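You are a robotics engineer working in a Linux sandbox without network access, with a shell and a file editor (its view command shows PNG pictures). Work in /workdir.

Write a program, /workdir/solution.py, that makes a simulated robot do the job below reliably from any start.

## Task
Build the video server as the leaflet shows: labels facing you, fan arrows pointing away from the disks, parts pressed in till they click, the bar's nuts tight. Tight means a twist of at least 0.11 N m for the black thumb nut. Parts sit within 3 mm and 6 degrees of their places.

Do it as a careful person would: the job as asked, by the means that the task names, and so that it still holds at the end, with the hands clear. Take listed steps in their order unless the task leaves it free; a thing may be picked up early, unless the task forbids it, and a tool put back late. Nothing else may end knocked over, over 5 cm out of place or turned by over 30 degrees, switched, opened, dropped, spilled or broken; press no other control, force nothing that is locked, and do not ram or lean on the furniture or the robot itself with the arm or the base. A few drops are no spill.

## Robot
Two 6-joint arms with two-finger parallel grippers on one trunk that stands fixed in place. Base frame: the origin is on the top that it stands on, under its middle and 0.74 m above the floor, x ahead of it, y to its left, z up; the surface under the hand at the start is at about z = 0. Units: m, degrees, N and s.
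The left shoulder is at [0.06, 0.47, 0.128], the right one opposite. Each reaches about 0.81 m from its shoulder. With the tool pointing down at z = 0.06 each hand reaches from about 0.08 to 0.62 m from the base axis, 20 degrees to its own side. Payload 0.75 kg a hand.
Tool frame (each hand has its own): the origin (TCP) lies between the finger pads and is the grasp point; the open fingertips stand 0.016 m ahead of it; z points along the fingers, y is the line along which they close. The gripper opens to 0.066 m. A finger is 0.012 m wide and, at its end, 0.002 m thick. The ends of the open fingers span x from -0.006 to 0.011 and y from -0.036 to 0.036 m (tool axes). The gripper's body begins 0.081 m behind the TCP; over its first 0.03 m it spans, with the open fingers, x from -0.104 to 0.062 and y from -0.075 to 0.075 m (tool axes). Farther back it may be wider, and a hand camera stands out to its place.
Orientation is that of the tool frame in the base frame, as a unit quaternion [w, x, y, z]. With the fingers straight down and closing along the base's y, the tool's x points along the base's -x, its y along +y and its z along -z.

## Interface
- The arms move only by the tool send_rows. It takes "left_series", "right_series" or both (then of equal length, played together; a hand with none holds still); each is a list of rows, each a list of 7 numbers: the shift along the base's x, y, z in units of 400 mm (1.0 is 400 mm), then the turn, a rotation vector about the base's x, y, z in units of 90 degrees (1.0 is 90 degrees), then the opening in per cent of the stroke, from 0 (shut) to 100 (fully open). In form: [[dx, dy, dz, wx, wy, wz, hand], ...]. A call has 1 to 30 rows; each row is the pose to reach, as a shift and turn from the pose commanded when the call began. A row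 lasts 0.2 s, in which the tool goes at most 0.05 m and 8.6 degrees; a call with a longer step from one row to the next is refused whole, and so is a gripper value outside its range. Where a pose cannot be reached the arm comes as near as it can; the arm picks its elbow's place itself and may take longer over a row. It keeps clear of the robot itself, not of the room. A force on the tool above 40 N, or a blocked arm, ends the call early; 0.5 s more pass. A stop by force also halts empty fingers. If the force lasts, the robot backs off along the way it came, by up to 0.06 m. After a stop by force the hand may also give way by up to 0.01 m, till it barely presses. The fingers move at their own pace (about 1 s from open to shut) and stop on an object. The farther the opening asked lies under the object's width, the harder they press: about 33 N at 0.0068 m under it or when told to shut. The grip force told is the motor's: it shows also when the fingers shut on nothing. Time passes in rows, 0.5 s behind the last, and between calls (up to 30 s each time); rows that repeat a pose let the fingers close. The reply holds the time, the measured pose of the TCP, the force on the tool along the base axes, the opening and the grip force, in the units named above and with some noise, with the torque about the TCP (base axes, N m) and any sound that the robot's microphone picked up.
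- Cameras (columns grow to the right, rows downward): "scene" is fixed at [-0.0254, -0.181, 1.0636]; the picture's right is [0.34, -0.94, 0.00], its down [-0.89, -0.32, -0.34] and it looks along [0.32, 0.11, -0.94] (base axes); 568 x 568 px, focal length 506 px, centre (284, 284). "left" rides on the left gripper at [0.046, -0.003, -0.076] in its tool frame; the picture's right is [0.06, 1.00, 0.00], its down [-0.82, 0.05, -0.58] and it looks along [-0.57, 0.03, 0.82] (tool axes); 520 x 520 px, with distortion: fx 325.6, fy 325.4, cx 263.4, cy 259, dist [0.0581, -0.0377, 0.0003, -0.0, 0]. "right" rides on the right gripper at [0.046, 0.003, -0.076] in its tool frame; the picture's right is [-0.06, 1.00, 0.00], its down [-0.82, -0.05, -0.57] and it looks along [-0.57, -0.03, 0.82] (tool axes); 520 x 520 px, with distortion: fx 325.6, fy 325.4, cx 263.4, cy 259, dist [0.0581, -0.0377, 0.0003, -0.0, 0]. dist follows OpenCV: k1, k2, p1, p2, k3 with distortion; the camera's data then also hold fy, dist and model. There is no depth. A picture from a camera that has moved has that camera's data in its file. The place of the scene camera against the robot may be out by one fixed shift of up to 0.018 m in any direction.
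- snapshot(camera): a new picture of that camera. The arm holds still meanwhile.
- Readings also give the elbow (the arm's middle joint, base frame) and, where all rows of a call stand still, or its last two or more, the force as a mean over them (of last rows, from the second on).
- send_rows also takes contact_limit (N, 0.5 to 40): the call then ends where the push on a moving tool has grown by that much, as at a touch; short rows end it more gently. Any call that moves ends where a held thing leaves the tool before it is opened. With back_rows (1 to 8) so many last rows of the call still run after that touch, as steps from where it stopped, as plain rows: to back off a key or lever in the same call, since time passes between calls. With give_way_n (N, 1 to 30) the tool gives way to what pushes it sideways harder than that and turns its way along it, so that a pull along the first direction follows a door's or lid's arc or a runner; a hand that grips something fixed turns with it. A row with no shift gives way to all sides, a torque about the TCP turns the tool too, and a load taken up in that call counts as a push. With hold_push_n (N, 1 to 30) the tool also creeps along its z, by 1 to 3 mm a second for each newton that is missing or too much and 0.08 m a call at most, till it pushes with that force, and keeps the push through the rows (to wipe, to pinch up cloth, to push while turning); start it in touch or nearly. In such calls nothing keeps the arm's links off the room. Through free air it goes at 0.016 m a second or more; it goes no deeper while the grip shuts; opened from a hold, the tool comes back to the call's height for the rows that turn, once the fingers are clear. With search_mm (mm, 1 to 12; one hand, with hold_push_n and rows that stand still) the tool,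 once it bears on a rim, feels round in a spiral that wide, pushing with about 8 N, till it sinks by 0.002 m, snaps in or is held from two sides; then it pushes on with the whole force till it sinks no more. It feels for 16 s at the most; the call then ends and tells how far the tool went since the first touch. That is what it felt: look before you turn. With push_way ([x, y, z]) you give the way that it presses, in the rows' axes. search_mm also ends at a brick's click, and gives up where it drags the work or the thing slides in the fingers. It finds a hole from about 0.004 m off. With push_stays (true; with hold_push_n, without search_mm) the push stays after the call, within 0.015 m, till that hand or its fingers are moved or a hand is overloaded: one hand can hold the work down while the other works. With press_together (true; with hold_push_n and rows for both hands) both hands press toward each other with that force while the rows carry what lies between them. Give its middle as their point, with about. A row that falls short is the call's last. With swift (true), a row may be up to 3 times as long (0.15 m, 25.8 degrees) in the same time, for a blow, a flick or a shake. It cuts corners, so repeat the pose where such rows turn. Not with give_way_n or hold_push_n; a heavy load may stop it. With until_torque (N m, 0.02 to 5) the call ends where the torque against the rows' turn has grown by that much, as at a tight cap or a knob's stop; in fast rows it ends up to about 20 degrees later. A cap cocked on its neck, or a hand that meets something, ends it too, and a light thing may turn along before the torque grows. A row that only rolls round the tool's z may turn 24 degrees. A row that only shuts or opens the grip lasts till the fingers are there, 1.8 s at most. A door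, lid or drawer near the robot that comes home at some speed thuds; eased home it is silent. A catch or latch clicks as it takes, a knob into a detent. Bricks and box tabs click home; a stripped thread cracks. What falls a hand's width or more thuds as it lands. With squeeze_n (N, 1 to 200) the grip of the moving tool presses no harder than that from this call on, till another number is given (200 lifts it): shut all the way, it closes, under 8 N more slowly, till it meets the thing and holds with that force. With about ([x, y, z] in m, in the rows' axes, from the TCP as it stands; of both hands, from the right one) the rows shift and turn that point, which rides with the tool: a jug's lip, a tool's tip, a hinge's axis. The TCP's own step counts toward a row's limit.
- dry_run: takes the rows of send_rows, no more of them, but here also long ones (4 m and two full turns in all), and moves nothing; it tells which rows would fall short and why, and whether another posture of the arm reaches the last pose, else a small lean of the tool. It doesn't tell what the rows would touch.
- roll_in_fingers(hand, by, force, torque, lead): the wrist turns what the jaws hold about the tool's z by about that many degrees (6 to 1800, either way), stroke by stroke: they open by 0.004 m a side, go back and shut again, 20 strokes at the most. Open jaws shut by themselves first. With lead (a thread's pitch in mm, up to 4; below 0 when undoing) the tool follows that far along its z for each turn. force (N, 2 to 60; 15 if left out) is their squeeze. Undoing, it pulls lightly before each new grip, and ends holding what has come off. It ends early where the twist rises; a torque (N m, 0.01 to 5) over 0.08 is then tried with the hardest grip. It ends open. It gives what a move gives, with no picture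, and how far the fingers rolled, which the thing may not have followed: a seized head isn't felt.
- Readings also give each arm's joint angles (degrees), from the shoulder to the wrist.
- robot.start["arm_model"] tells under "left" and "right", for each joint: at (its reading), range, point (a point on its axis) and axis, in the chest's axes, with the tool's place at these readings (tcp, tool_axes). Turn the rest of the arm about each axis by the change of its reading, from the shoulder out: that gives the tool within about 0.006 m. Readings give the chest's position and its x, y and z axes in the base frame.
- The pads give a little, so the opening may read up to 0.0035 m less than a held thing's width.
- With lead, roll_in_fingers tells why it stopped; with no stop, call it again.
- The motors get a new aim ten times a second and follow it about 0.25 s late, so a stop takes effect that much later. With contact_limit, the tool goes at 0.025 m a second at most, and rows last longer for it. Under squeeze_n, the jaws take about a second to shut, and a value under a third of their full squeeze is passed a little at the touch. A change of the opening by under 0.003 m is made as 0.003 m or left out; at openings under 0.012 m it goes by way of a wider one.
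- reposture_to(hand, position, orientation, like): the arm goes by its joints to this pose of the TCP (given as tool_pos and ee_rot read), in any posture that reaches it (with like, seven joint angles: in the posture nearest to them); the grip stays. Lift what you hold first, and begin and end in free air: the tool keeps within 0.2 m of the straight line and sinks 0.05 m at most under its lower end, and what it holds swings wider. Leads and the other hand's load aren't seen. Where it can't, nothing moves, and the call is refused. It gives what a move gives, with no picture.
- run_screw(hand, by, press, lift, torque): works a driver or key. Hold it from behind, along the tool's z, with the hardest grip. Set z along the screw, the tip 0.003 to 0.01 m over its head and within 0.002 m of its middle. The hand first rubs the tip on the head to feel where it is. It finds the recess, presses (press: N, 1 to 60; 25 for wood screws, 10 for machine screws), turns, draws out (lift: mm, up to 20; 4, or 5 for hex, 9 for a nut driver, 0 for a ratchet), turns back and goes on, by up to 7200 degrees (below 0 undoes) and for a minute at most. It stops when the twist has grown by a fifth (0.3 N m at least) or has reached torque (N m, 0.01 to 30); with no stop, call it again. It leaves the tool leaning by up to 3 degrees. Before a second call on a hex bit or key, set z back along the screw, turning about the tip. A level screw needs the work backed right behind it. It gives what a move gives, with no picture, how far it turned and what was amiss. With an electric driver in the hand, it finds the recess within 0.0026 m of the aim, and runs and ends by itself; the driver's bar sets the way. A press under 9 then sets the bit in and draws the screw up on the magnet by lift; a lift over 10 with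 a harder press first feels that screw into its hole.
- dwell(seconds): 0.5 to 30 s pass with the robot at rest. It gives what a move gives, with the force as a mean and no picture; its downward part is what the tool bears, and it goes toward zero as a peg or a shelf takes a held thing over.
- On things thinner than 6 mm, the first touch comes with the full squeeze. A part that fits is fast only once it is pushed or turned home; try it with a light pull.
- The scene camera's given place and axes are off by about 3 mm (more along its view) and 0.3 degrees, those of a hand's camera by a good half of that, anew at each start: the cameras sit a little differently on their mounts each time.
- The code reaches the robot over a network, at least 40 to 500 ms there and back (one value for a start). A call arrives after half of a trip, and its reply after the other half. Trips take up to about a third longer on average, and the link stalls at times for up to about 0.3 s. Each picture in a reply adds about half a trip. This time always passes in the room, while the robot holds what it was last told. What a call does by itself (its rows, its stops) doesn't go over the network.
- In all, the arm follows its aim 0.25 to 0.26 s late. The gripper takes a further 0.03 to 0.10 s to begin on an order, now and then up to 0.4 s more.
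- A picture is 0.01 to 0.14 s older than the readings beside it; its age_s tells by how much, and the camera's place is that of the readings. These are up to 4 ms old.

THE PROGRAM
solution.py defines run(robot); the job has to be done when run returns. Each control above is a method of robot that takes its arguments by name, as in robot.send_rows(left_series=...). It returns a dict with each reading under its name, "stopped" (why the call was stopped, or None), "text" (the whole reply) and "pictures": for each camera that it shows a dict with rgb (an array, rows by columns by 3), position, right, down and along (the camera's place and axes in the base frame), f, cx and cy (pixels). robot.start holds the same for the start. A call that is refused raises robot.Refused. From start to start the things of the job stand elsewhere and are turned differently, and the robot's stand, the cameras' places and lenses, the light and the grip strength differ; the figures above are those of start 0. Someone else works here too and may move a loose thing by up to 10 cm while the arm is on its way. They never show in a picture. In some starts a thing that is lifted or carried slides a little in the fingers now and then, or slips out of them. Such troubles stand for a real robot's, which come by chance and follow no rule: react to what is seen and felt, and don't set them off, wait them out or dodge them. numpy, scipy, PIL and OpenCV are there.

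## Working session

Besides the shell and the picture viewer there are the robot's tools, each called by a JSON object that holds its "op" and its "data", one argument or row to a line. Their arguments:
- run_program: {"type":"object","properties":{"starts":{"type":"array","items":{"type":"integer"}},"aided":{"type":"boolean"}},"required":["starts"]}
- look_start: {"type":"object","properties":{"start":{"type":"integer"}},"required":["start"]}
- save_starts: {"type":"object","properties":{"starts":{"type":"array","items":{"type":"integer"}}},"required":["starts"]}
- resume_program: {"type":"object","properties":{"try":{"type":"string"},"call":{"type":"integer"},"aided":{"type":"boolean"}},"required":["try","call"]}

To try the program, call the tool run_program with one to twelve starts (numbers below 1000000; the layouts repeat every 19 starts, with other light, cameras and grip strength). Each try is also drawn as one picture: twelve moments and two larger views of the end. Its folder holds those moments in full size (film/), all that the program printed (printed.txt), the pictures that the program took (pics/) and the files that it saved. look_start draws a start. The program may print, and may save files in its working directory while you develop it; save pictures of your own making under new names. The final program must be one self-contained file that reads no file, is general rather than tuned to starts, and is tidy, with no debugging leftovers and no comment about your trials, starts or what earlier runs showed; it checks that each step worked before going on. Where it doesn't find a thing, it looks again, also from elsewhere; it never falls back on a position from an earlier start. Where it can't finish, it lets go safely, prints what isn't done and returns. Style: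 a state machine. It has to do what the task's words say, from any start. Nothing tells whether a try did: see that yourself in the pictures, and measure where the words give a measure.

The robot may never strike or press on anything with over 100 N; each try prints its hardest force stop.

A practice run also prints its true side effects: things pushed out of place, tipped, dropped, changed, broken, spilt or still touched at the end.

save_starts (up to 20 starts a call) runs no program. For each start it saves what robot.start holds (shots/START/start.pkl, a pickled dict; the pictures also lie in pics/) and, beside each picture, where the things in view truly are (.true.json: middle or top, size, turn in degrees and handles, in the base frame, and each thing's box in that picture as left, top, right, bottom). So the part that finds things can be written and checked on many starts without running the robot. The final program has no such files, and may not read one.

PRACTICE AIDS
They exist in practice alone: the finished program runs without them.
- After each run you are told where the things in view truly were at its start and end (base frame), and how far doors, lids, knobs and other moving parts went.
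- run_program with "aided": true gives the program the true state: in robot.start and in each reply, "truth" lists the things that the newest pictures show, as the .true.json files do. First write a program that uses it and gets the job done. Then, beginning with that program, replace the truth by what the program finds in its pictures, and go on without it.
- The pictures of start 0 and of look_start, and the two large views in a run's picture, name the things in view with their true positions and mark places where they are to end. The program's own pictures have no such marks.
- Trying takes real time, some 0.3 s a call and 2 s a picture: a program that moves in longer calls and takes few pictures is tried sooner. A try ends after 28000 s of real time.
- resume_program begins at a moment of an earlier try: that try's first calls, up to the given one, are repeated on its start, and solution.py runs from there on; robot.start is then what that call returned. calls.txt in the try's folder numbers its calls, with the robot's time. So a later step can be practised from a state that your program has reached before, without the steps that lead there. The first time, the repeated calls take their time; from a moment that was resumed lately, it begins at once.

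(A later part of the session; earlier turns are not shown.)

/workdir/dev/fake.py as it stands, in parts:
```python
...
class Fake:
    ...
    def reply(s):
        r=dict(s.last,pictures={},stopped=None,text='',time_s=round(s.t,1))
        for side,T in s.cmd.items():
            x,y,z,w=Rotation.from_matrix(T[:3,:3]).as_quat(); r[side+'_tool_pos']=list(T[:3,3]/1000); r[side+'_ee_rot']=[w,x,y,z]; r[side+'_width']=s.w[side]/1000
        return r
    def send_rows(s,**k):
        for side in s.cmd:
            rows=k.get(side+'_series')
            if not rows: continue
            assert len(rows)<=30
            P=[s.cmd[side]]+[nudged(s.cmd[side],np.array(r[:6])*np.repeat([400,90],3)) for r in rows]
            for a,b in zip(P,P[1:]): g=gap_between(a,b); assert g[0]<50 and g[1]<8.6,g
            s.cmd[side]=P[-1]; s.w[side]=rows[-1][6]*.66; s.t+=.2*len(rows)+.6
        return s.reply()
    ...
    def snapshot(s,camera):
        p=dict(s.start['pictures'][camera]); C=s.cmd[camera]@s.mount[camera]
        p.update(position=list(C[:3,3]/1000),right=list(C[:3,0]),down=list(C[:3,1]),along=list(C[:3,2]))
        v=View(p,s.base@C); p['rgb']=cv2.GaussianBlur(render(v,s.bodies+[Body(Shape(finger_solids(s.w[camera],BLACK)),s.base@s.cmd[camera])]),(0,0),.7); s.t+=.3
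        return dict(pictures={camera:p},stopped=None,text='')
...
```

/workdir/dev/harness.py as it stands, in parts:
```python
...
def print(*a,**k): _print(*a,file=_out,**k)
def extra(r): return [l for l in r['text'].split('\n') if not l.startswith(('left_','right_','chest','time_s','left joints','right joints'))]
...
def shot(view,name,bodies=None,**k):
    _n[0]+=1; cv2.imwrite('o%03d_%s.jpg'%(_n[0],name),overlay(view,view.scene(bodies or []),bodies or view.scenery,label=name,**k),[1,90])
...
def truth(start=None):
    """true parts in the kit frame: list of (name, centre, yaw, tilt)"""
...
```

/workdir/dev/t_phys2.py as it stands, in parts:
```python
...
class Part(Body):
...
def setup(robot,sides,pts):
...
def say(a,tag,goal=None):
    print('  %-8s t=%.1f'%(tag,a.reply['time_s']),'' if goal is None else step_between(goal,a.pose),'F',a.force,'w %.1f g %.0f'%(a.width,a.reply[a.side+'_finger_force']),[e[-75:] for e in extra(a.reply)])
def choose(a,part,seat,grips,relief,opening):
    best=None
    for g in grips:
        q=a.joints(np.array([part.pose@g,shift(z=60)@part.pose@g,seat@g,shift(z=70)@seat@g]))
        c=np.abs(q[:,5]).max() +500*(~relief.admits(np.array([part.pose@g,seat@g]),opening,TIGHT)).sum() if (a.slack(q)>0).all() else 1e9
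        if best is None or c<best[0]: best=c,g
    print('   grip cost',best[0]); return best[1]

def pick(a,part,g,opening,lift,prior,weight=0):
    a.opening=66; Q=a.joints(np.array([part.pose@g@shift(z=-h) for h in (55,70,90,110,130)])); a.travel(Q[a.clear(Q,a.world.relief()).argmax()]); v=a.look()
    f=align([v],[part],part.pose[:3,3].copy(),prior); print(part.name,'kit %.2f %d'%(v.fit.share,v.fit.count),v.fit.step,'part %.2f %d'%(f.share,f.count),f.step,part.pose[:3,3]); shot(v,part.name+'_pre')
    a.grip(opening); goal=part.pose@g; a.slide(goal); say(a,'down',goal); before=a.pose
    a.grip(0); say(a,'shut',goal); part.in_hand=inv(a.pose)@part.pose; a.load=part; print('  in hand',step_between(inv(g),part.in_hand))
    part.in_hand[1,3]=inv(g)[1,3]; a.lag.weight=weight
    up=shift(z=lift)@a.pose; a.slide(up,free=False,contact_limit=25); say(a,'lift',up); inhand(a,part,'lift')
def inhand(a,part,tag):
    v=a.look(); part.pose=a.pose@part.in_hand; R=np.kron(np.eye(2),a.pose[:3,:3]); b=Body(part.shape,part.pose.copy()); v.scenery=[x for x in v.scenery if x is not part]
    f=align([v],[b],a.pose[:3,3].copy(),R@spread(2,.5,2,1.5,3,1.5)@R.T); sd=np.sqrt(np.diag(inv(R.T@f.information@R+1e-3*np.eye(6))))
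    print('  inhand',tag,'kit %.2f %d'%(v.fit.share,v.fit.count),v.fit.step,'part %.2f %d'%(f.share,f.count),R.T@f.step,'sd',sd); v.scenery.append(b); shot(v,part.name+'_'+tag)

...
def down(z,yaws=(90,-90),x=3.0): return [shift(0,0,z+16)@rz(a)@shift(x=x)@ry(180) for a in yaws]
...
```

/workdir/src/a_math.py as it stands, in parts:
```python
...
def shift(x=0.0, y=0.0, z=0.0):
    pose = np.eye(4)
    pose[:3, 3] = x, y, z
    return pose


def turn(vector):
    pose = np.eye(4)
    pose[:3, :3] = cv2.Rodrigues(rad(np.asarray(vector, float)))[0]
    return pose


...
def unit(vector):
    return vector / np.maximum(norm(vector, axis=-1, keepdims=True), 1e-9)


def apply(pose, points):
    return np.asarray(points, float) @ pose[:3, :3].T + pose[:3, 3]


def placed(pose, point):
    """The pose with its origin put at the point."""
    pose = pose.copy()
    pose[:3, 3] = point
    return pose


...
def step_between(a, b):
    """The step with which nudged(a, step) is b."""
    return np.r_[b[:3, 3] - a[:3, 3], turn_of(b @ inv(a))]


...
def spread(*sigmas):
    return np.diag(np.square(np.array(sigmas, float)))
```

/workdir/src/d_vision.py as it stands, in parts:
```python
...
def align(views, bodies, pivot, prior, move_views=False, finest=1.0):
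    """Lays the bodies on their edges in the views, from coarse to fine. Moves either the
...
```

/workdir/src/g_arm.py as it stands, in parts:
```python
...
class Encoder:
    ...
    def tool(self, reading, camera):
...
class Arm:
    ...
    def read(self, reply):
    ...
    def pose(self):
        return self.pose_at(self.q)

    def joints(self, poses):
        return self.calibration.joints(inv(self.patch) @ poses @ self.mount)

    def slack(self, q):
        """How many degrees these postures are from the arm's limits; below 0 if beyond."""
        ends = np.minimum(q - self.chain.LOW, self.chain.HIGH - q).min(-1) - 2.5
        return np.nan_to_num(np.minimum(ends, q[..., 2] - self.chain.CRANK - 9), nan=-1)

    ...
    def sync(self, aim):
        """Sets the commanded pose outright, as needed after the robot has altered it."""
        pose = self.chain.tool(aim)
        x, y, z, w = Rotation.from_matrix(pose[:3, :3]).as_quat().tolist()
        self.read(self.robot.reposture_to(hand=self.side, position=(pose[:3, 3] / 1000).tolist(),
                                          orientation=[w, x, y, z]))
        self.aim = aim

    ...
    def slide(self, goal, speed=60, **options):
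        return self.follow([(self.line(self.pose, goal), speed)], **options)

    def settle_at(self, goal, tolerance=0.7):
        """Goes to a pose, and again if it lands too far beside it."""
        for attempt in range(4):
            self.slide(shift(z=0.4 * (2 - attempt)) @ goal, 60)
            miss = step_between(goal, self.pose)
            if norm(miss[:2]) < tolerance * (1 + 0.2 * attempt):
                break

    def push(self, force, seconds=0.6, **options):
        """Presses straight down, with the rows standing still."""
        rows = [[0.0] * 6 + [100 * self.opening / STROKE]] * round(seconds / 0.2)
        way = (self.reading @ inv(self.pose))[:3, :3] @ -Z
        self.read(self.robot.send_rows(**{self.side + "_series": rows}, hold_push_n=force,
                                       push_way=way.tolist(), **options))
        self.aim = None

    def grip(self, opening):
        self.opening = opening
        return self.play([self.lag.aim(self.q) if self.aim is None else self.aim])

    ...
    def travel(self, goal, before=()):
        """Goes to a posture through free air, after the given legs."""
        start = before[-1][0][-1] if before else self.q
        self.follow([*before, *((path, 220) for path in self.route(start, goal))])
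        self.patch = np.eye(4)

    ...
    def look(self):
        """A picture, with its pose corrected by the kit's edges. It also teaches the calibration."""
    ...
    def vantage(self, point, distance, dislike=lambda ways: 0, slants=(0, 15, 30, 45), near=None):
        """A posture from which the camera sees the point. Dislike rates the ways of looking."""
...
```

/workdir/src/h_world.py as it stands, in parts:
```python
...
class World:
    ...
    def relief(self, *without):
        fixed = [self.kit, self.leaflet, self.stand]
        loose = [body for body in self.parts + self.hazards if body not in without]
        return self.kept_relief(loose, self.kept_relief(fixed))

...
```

View /workdir/v/a.png

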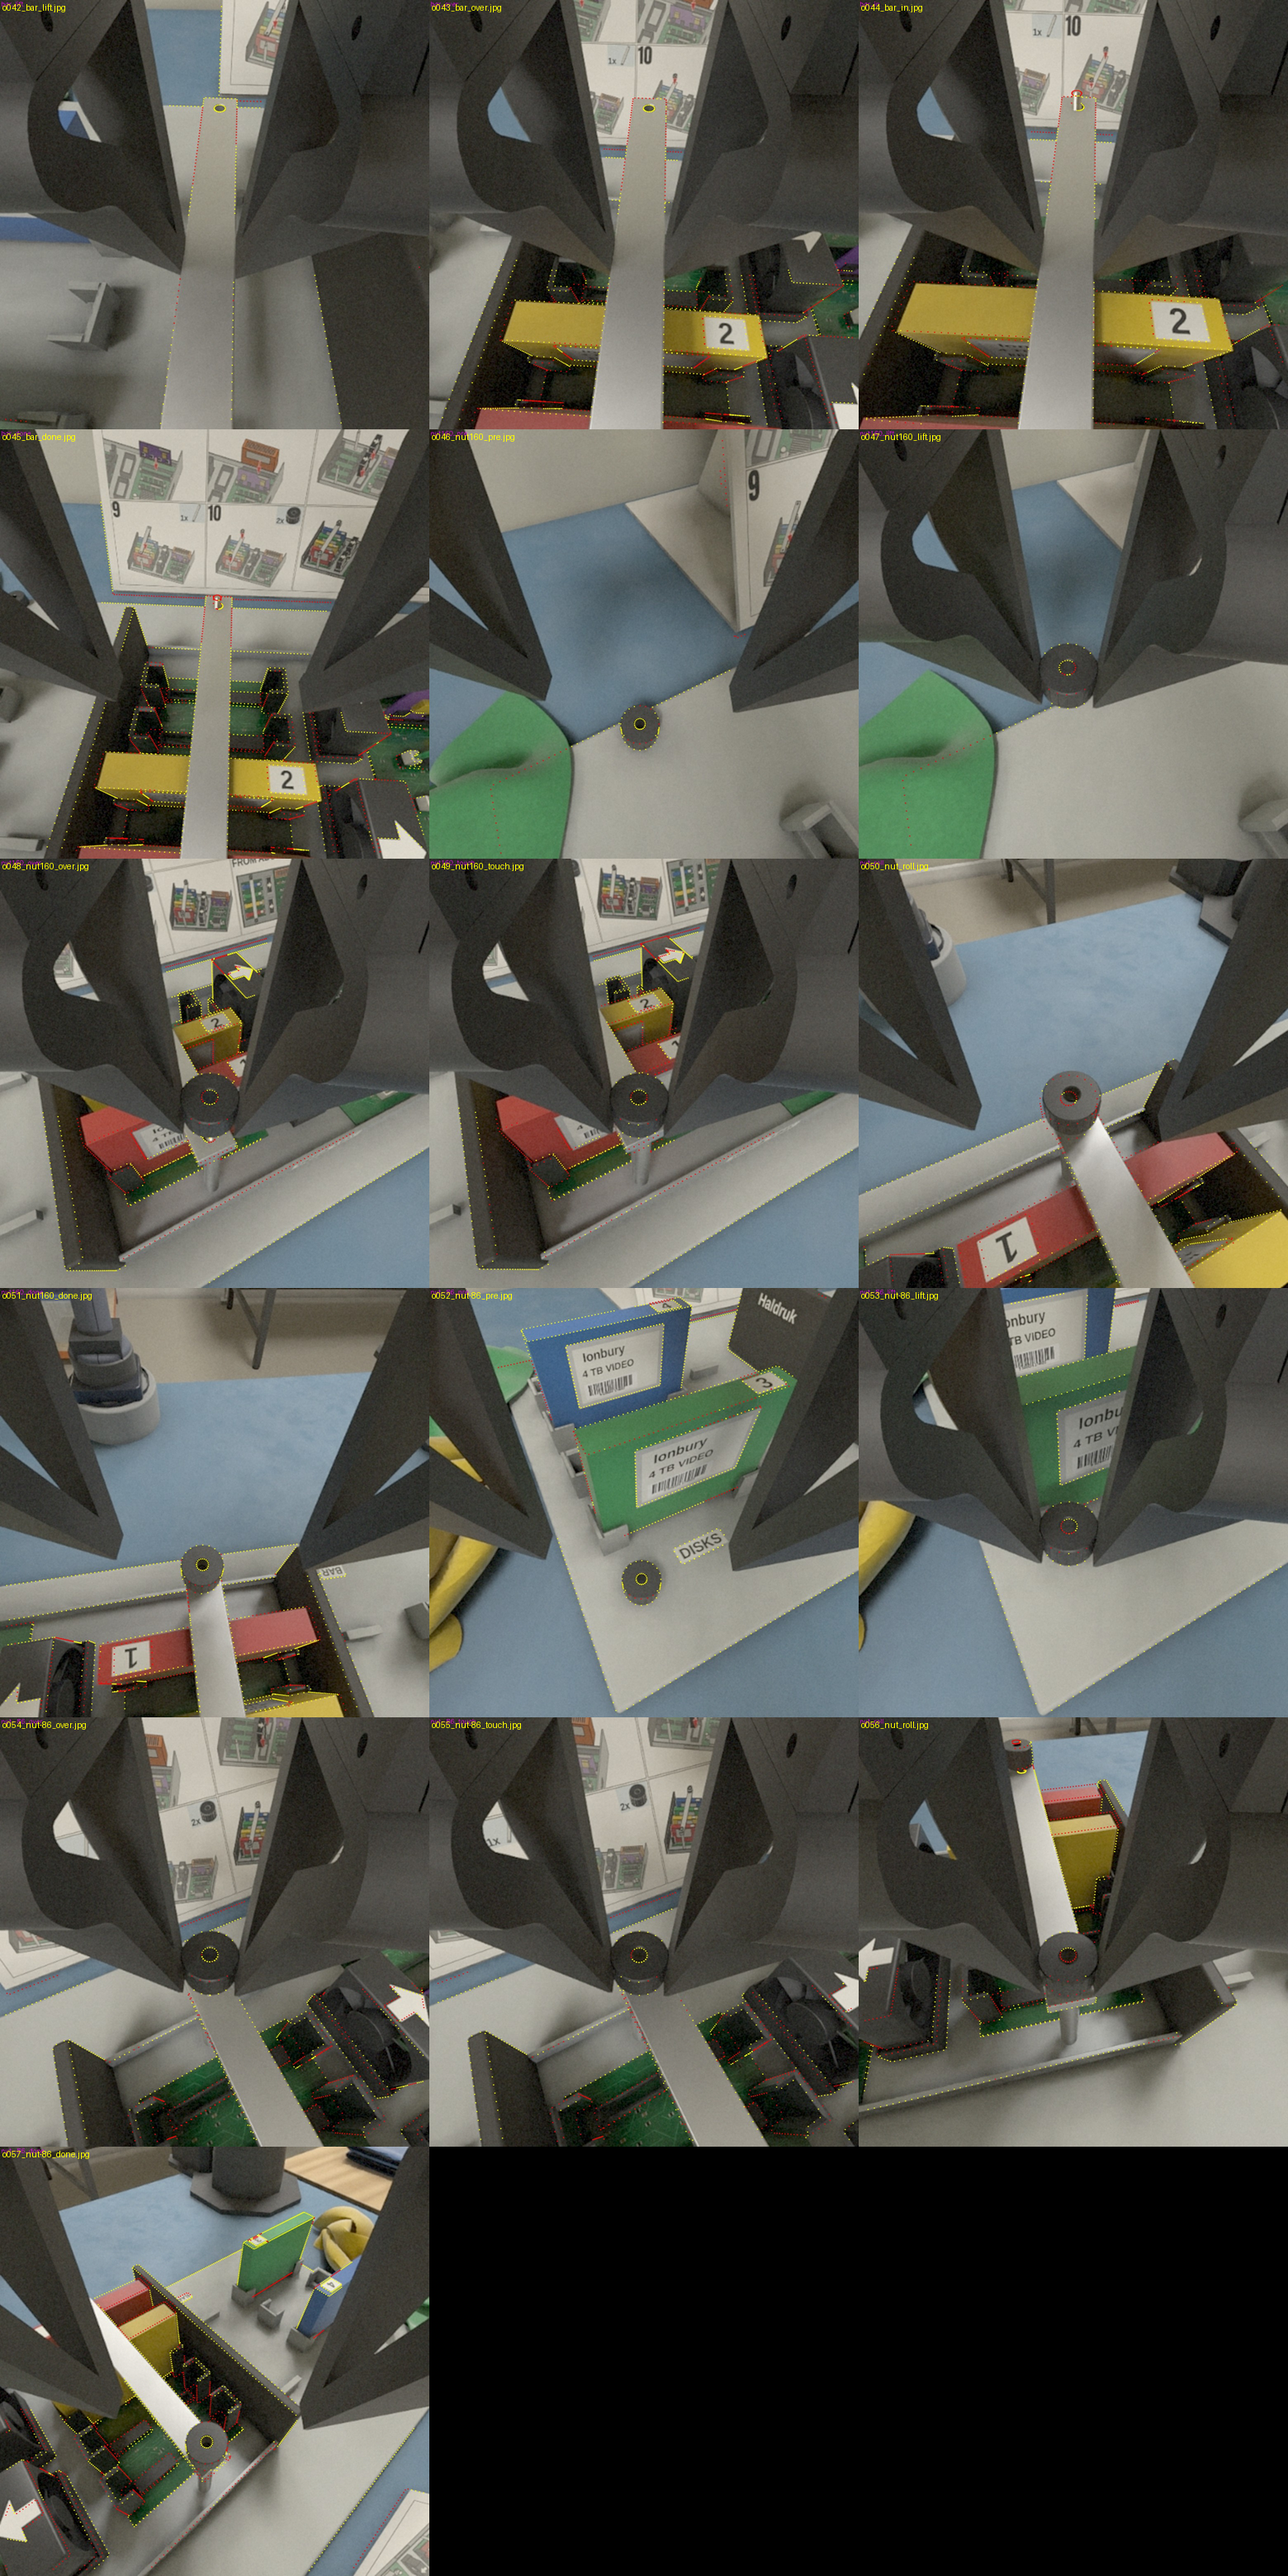

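View /workdir/runs/010_start1/film.png

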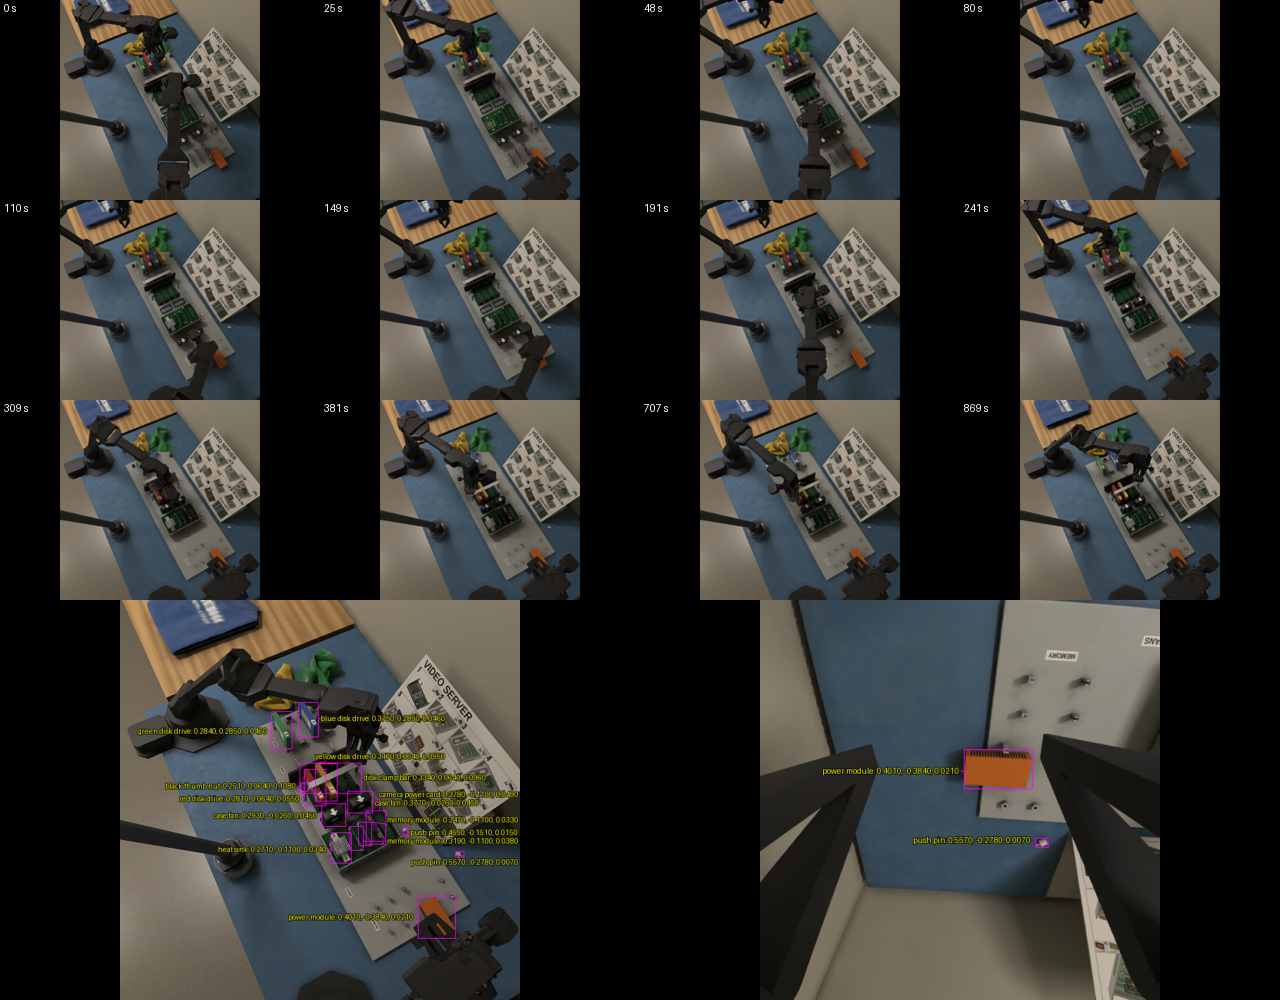

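```bash
cd /workdir && cat > dev/t_nut.py <<'EOF'
exec(open('/workdir/dev/t_phys2.py').read())
def tr(a,near):
    r=a.robot.snapshot(camera=a.side); T=r.get('truth') or []
    if isinstance(T,dict): T=T.get('things',T)
    return [(t['centre'],t.get('yaw'),t.get('tilt'),t.get('foot_top_z')) for t in T if 'nut' in t['name'] and t['centre'][2]>0.09]
def roll(a,angle,opening=None,step=23.9,**o):
    if a.aim is None: a.sync(a.lag.aim(a.q))
    axis=a.chain.tool(a.aim)[:3,2]; n=int(np.ceil(abs(angle)/step)); rows=[]
    if opening is not None: a.opening=opening; rows.append([0.]*6+[100*opening/STROKE])
    rows+=[[0.,0.,0.,*(axis*t/90).tolist(),100*a.opening/STROKE] for t in np.linspace(0,angle,n+1)[1:]]; rows+=rows[-1:]
    a.read(a.robot.send_rows(**{a.side+'_series':rows},**o)); a.aim=a.aim+np.eye(6)[5]*a.chain.sign*angle
    if a.reply['stopped'] or 'short' in a.reply['text']: a.aim=None
    return a.reply['stopped']
def sayn(a,tag,x):
    p=a.pose; print('  %-7s t=%.1f'%(tag,a.reply['time_s']),apply(p,[0,0,6])-[x,DISK_Y,105.3],'ax',deg(p[:2,2]),'q6 %.0f'%a.q[5],'F',a.force,'M',a.reply[a.side+'_moment'],'w %.1f g %.0f'%(a.width,a.reply[a.side+'_finger_force']),[e[-90:] for e in extra(a.reply) if not e.startswith('truth')][:3])
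@guarded
def run(robot):
    start=int(os.getcwd().split('start')[-1]) if 'start' in os.getcwd() else 1
    w,A=setup(robot,('left',),{'left':[(0,280),(0,84)]}); a=A['left']
    P=lambda n,s,*p: w.parts.append(Part(n,s,shift(*p))) or w.parts[-1]
    bar=P('bar',BAR,*BAR_RACK,20); disks={n:P(n,DISKS[n],*r,46.3) for n,r in zip(('green','red','blue','yellow'),DISK_RACKS)}
    tight=spread(.2,.3,.2,.3,.2,.2); loose=spread(2,2,.3,.3,.3,2)
    nuts=[P('nut%d'%c[0],NUT,*c) for n,c,y,t in truth() if n=='black thumb nut']
    seat=shift(0,DISK_Y,POST_TOP+3); g=choose(a,bar,seat,down(-2.5,(0,180)),w.relief(bar),28); pick(a,bar,g,28,35,tight)
    T=lambda h: shift(z=h)@seat@inv(bar.in_hand)
    a.travel(a.joints(T(60))); a.slide(T(24)); inhand(a,bar,'over'); a.settle_at(T(16),0.6); say(a,'aim',T(16)); a.slide(T(8),25,free=False); say(a,'gate',T(0))
    if step_between(T(0),a.pose)[2]>11.5: a.push(8,search_mm=3); say(a,'search',T(0)); a.sync(a.lag.aim(a.q))
    else: a.slide(T(0.5),30,free=False); say(a,'down',T(0))
    a.grip(28); a.load=None; bar.pose=seat; a.slide(shift(z=50)@a.pose,free=False)
    x=-STUD_X if start in (1,) else STUD_X
    nut=max(nuts,key=lambda n:n.pose[1,3] if start!=12 else -n.pose[0,3]); 
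    if start==1: nut=max(nuts,key=lambda n:n.pose[0,3])
    seat=shift(x,DISK_Y,105.3); g=choose(a,nut,shift(-STUD_X,DISK_Y,105.3),down(-4,range(0,360,30),0),w.relief(nut),30); pick(a,nut,g,30,35,loose)
    way=unit(np.r_[(seat[:3,3]-apply(a.calibration.base,a.chain.shoulder))[:2],0])
    for tilt in (0,2,4,6,8,10):
        R=turn(tilt*np.cross(way,Z))
        cands=[seat@R@rz(y)@inv(nut.in_hand) for y in range(0,360,10)]; Q=a.joints(np.array([shift(z=14)@c for c in cands]))
        ok=a.slack(Q)>4
        if ok.any(): break
    k=np.argmin(np.where(ok,np.abs(Q[:,5]*a.chain.sign+130),1e9)); T=lambda h: shift(z=h)@cands[k]; print('tilt',tilt,Q[k])
    a.travel(Q[k]+[0,-6,0,0,6,0]); a.slide(T(14)); inhand(a,nut,'over'); a.settle_at(T(11),0.6); sayn(a,'aim',x)
    a.slide(T(3),25,free=False); sayn(a,'gate',x); print(tr(a,x))
    if step_between(T(0),a.pose)[2]>6.3: a.push(8,search_mm=3); sayn(a,'search',x); a.sync(a.lag.aim(a.q)); print(tr(a,x))
    kw={12:dict(squeeze_n=18)}.get(start,{}); tight_n=0
    for k in range(11):
        s=roll(a,160-a.q[5]*a.chain.sign,until_torque=0.16,**kw); sayn(a,'turn%d'%k,x); print('     ',tr(a,x))
        if s: tight_n+=1
        if tight_n==3: break
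        a.load=None
        roll(a,(-160 if not s else -30)-a.q[5]*a.chain.sign,30); sayn(a,'back',x)
        v=a.look(); nut.pose=shift(x,DISK_Y,107); f=align([v],[nut],nut.pose[:3,3].copy(),spread(.3,.3,2.5,.3,.3,.1)); shot(v,'back%d'%k); print('      seen',v.fit.share,f.share,nut.pose[:3,3])
        goal=placed(a.pose,np.zeros(3)); goal=placed(goal,nut.pose[:3,3]*[0,0,1]+[x,DISK_Y,0]-goal[:3,2]*12)
        if norm(step_between(a.pose,goal)[:3])>1.5: a.slide(shift(z=6)@goal,free=False); a.slide(goal,30,free=False); sayn(a,'centre',x)
        a.grip(0); sayn(a,'shut',x)
    a.grip(40); a.slide(shift(z=12)@a.pose,free=False); a.load=None
    a.travel(a.vantage(np.array([x,DISK_Y,103.]),130,slants=(55,65))); v=a.look(); nut.pose=shift(x,DISK_Y,106); f=align([v],[nut],nut.pose[:3,3].copy(),spread(.3,.3,2.5,.3,.3,.1)); shot(v,'side'); print('side',f.share,nut.pose[:3,3],tr(a,x))
EOF
cat > /tmp/ftest.py <<'EOF'
import sys,os
os.makedirs('/tmp/w/x_start%s'%sys.argv[2],exist_ok=True); os.chdir('/tmp/w/x_start%s'%sys.argv[2])
exec(open(sys.argv[1]).read()); exec(open('/workdir/dev/fake.py').read())
run(Fake(int(sys.argv[2]),kit=eval(sys.argv[3])))
EOF
python /tmp/ftest.py /workdir/dev/t_nut.py 9 "(335,-70)"; tail -22 /tmp/w/x_start9/out.txt | cut -c1-200; grep tilt /tmp/w/x_start9/out.txt; echo "exec(open('/workdir/dev/t_nut.py').read())" > solution.py
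```

```text
EXC ng>", line 46, in run
  File "<string>", line 11, in roll
  File "/workdir/dev/rec.py", line 13, in call
    t=time.time(); r=getattr(s.r,name)(**k)
                     ~~~~~~~~~~~~~~~~~^^^^^
  File "<string>", line 22, in send_rows
AssertionError: (np.float64(0.0), np.float64(22.444575252169805))

  down     t=46.6 [-0.93  0.01 -1.88  0.11  0.21  0.05] F [-0.3  0.  -0.5] w 30.0 g 0 ['']
  shut     t=47.4 [-0.93  0.01 -1.88  0.11  0.21  0.05] F [-0.3  0.  -0.5] w 0.0 g 0 ['']
  in hand [-0.85  0.46 -1.88 -0.01 -0.24  0.05]
  lift     t=49.0 [ 0.85 -0.96  4.29 -0.2  -0.36  0.05] F [-0.3  0.  -0.5] w 0.0 g 0 ['']
  inhand lift kit 1.00 32 [ 0.01  0.    0.01 -0.   -0.    0.  ] part 0.41 3 [-0.15  0.    0.09  0.    0.32 -0.  ] sd [10.35 31.59 19.71 31.6  23.28 31.62]
tilt 4 [ 51.78  51.53  26.83   0.15  97.47 131.85]
  inhand over kit 0.99 437 [ 0.01  0.01 -0.    0.01  0.01 -0.  ] part 0.50 3 [-3.94  0.01 -2.35 -0.   -0.18 -0.  ] sd [ 9.76 18.03 17.13 31.5  24.73 31.62]
  aim     t=57.4 [-0.5  -0.31 19.84] ax [ 2.64 -3.63] q6 132 F [-0.3  0.  -0.5] M [0.01, 0.02, 0.02] w 0.0 g 0 ['']
  gate    t=59.0 [-0.45 -0.42 11.21] ax [ 2.66 -3.65] q6 132 F [-0.3  0.  -0.5] M [0.01, 0.02, 0.02] w 0.0 g 0 ['']
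[]
  search  t=60.5 [-0.45 -0.42 11.21] ax [ 2.66 -3.65] q6 132 F [-0.3  0.  -0.5] M [0.01, 0.02, 0.02] w 0.0 g 0 ['']
[]
Traceback (most recent call last):
  File "<string>", line 12, in run
  File "<string>", line 46, in run
  File "<string>", line 11, in roll
  File "/workdir/dev/rec.py", line 13, in call
    t=time.time(); r=getattr(s.r,name)(**k)
                     ~~~~~~~~~~~~~~~~~^^^^^
  File "<string>", line 22, in send_rows
AssertionError: (np.float64(0.0), np.float64(22.444575252169805))

tilt 4 [ 51.78  51.53  26.83   0.15  97.47 131.85]
```

```bash
cd /workdir && sed -i 's/assert g\[0\]<50 and g\[1\]<8.6,g/assert g[0]<50 and g[1]<(24 if g[0]<1e-6 else 8.6),g/' dev/fake.py && python /tmp/ftest.py /workdir/dev/t_nut.py 9 "(335,-70)"; tail -5 /tmp/w/x_start9/out.txt | cut -c1-200; python /tmp/ftest.py /workdir/dev/t_nut.py 12 "(285,-20)"; tail -2 /tmp/w/x_start12/out.txt | cut -c1-200
```

```text
      []
  back    t=157.1 [-0.23 -0.09 13.71] ax [ 2.82 -3.76] q6 160 F [-0.3  0.  -0.5] M [0.01, 0.02, 0.02] w 30.0 g 0 ['']
      seen 0.9954506766348353 0.3169048601224874 [ 83.74  84.01 111.86]
  shut    t=158.2 [-0.23 -0.09 13.71] ax [ 2.82 -3.76] q6 160 F [-0.3  0.  -0.5] M [0.01, 0.02, 0.02] w 0.0 g 0 ['']
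side 0.04304703818699158 [ 84.14  83.96 106.46] []
  shut    t=160.7 [-0.31  0.5  10.1 ] ax [-0.16 -0.11] q6 160 F [ 0.2 -0.4 -0.4] M [-0.03, -0.03, -0.02] w 0.0 g 0 ['']
side 0.02994438537613622 [ 84.17  83.94 106.73] []
```

{"op": "run_program", "data": {
  "starts": [1,9,12],
  "aided": true
}}

```text
start 1: the program ran to its end; ended at 156 s after 97 calls; force stops 0; side effects: none; picture: runs/011_start1/film.png
truly, at the start (base frame, m): disk clamp bar middle [0.345, 0.185, 0.02], turned -90.0 degrees; heat sink middle [0.465, -0.225, 0.022], turned -90.0 degrees; red disk drive middle [0.33, 0.285, 0.046], turned -90.0 degrees; yellow disk drive middle [0.42, 0.285, 0.046], turned -90.0 degrees; green disk drive middle [0.285, 0.285, 0.046], turned -90.0 degrees; blue disk drive middle [0.375, 0.285, 0.046], turned -90.0 degrees; black thumb nut middle [0.495, 0.284, 0.014], turned 5.0 degrees; case fan middle [0.28, -0.225, 0.038], turned -90.0 degrees; push pin middle [0.456, -0.151, 0.015], turned -34.0 degrees; black thumb nut middle [0.249, 0.327, 0.014], turned -69.0 degrees; case fan middle [0.37, -0.225, 0.038], turned -90.0 degrees; push pin middle [0.557, -0.278, 0.007], turned -51.0 degrees; memory module middle [0.28, -0.325, 0.023], turned -90.0 degrees; memory module middle [0.322, -0.325, 0.023], turned -90.0 degrees; camera power card middle [0.367, -0.33, 0.034], turned -90.0 degrees; power module middle [0.401, -0.384, 0.021], turned -89.0 degrees
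truly, at the end (base frame, m): disk clamp bar middle [0.334, 0.065, 0.096], turned -90.0 degrees; heat sink middle [0.465, -0.225, 0.022], turned -90.0 degrees; red disk drive middle [0.33, 0.285, 0.046], turned -90.0 degrees; yellow disk drive middle [0.42, 0.285, 0.046], turned -90.0 degrees; green disk drive middle [0.285, 0.285, 0.046], turned -90.0 degrees; blue disk drive middle [0.375, 0.285, 0.046], turned -90.0 degrees; black thumb nut middle [0.251, 0.064, 0.105], turned 49.0 degrees; case fan middle [0.28, -0.225, 0.038], turned -90.0 degrees; push pin middle [0.455, -0.151, 0.015], turned -34.0 degrees; black thumb nut middle [0.249, 0.327, 0.014], turned -69.0 degrees; case fan middle [0.37, -0.225, 0.038], turned -90.0 degrees; push pin middle [0.557, -0.278, 0.007], turned -51.0 degrees; memory module middle [0.28, -0.325, 0.023], turned -90.0 degrees; memory module middle [0.322, -0.325, 0.023], turned -90.0 degrees; camera power card middle [0.367, -0.33, 0.034], turned -90.0 degrees; power module middle [0.401, -0.384, 0.021], turned -89.0 degrees

start 9: the program ran to its end; ended at 181 s after 110 calls; force stops 0; side effects: none; picture: runs/011_start9/film.png
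truly, at the start (base frame, m): disk clamp bar middle [0.345, 0.135, 0.02], turned -90.0 degrees; heat sink middle [0.481, -0.261, 0.022], turned -73.0 degrees; red disk drive middle [0.33, 0.235, 0.046], turned -90.0 degrees; yellow disk drive middle [0.42, 0.235, 0.046], turned -90.0 degrees; green disk drive middle [0.285, 0.235, 0.046], turned -90.0 degrees; blue disk drive middle [0.375, 0.235, 0.046], turned -90.0 degrees; black thumb nut middle [0.48, 0.24, 0.014], turned -10.0 degrees; case fan middle [0.247, -0.44, 0.021], turned -105.0 degrees; push pin middle [0.42, -0.391, 0.015], turned -137.0 degrees; black thumb nut middle [0.588, 0.238, 0.006], turned -80.0 degrees; case fan middle [0.365, -0.51, 0.013], turned 150.0 degrees; push pin middle [0.504, -0.386, 0.015], turned 106.0 degrees; memory module middle [0.28, -0.375, 0.023], turned -90.0 degrees; memory module middle [0.322, -0.375, 0.023], turned -90.0 degrees; camera power card middle [0.367, -0.38, 0.034], turned -90.0 degrees; power module middle [0.474, -0.081, 0.021], turned -89.0 degrees
truly, at the end (base frame, m): disk clamp bar middle [0.333, 0.017, 0.096], turned -89.0 degrees; heat sink middle [0.48, -0.261, 0.022], turned -73.0 degrees; red disk drive middle [0.33, 0.235, 0.046], turned -90.0 degrees; yellow disk drive middle [0.419, 0.235, 0.046], turned -90.0 degrees; green disk drive middle [0.285, 0.235, 0.046], turned -90.0 degrees; blue disk drive middle [0.375, 0.235, 0.046], turned -90.0 degrees; black thumb nut middle [0.417, 0.018, 0.105], turned -28.0 degrees; case fan middle [0.247, -0.44, 0.021], turned -101.0 degrees; push pin middle [0.419, -0.391, 0.015], turned -137.0 degrees; case fan middle [0.365, -0.51, 0.013], turned 150.0 degrees; push pin middle [0.503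, -0.386, 0.015], turned 107.0 degrees; memory module middle [0.28, -0.375, 0.023], turned -90.0 degrees; memory module middle [0.322, -0.375, 0.023], turned -90.0 degrees; camera power card middle [0.367, -0.38, 0.034], turned -90.0 degrees; power module middle [0.473, -0.081, 0.021], turned -89.0 degrees; video server chassis middle [0.334, -0.065, 0.058], turned -89.0 degrees

start 12: the program ran to its end; ended at 245 s after 126 calls; force stops 0; side effects: none; picture: runs/011_start12/film.png
truly, at the start (base frame, m): disk clamp bar middle [0.345, 0.185, 0.02], turned -90.0 degrees; heat sink middle [0.465, -0.225, 0.022], turned -90.0 degrees; red disk drive middle [0.33, 0.285, 0.046], turned -90.0 degrees; yellow disk drive middle [0.42, 0.285, 0.046], turned -90.0 degrees; green disk drive middle [0.285, 0.285, 0.046], turned -90.0 degrees; blue disk drive middle [0.375, 0.285, 0.046], turned -90.0 degrees; black thumb nut middle [0.459, 0.294, 0.014], turned 65.0 degrees; case fan middle [0.604, -0.352, 0.013], turned 122.0 degrees; black thumb nut middle [0.134, 0.185, 0.006], turned -161.0 degrees; case fan middle [0.32, -0.482, 0.013], turned 37.0 degrees; memory module middle [0.28, -0.325, 0.023], turned -90.0 degrees; memory module middle [0.322, -0.325, 0.023], turned -90.0 degrees; camera power card middle [0.367, -0.33, 0.034], turned -90.0 degrees; power module middle [0.417, -0.33, 0.031], turned -90.0 degrees; video server chassis middle [0.335, -0.017, 0.058], turned -90.0 degrees; video server kit board middle [0.355, -0.02, 0.017], turned -90.0 degrees
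truly, at the end (base frame, m): disk clamp bar middle [0.378, 0.047, 0.096], turned -99.0 degrees; heat sink middle [0.471, -0.234, 0.022], turned -92.0 degrees; red disk drive middle [0.353, 0.28, 0.046], turned -92.0 degrees; yellow disk drive middle [0.443, 0.277, 0.047], turned -92.0 degrees; green disk drive middle [0.308, 0.282, 0.046], turned -92.0 degrees; blue disk drive middle [0.398, 0.279, 0.046], turned -92.0 degrees; black thumb nut middle [0.482, 0.285, 0.014], turned 63.0 degrees; case fan middle [0.604, -0.352, 0.013], turned 122.0 degrees; push pin middle [0.502, -0.425, 0.007], turned 172.0 degrees; black thumb nut middle [0.461, 0.034, 0.105], turned -64.0 degrees; case fan middle [0.32, -0.482, 0.013], turned 37.0 degrees; push pin middle [0.396, -0.474, 0.007], turned 72.0 degrees; memory module middle [0.283, -0.328, 0.023], turned -92.0 degrees; memory module middle [0.325, -0.329, 0.023], turned -92.0 degrees; camera power card middle [0.369, -0.336, 0.034], turned -92.0 degrees; power module middle [0.419, -0.337, 0.031], turned -92.0 degrees
```

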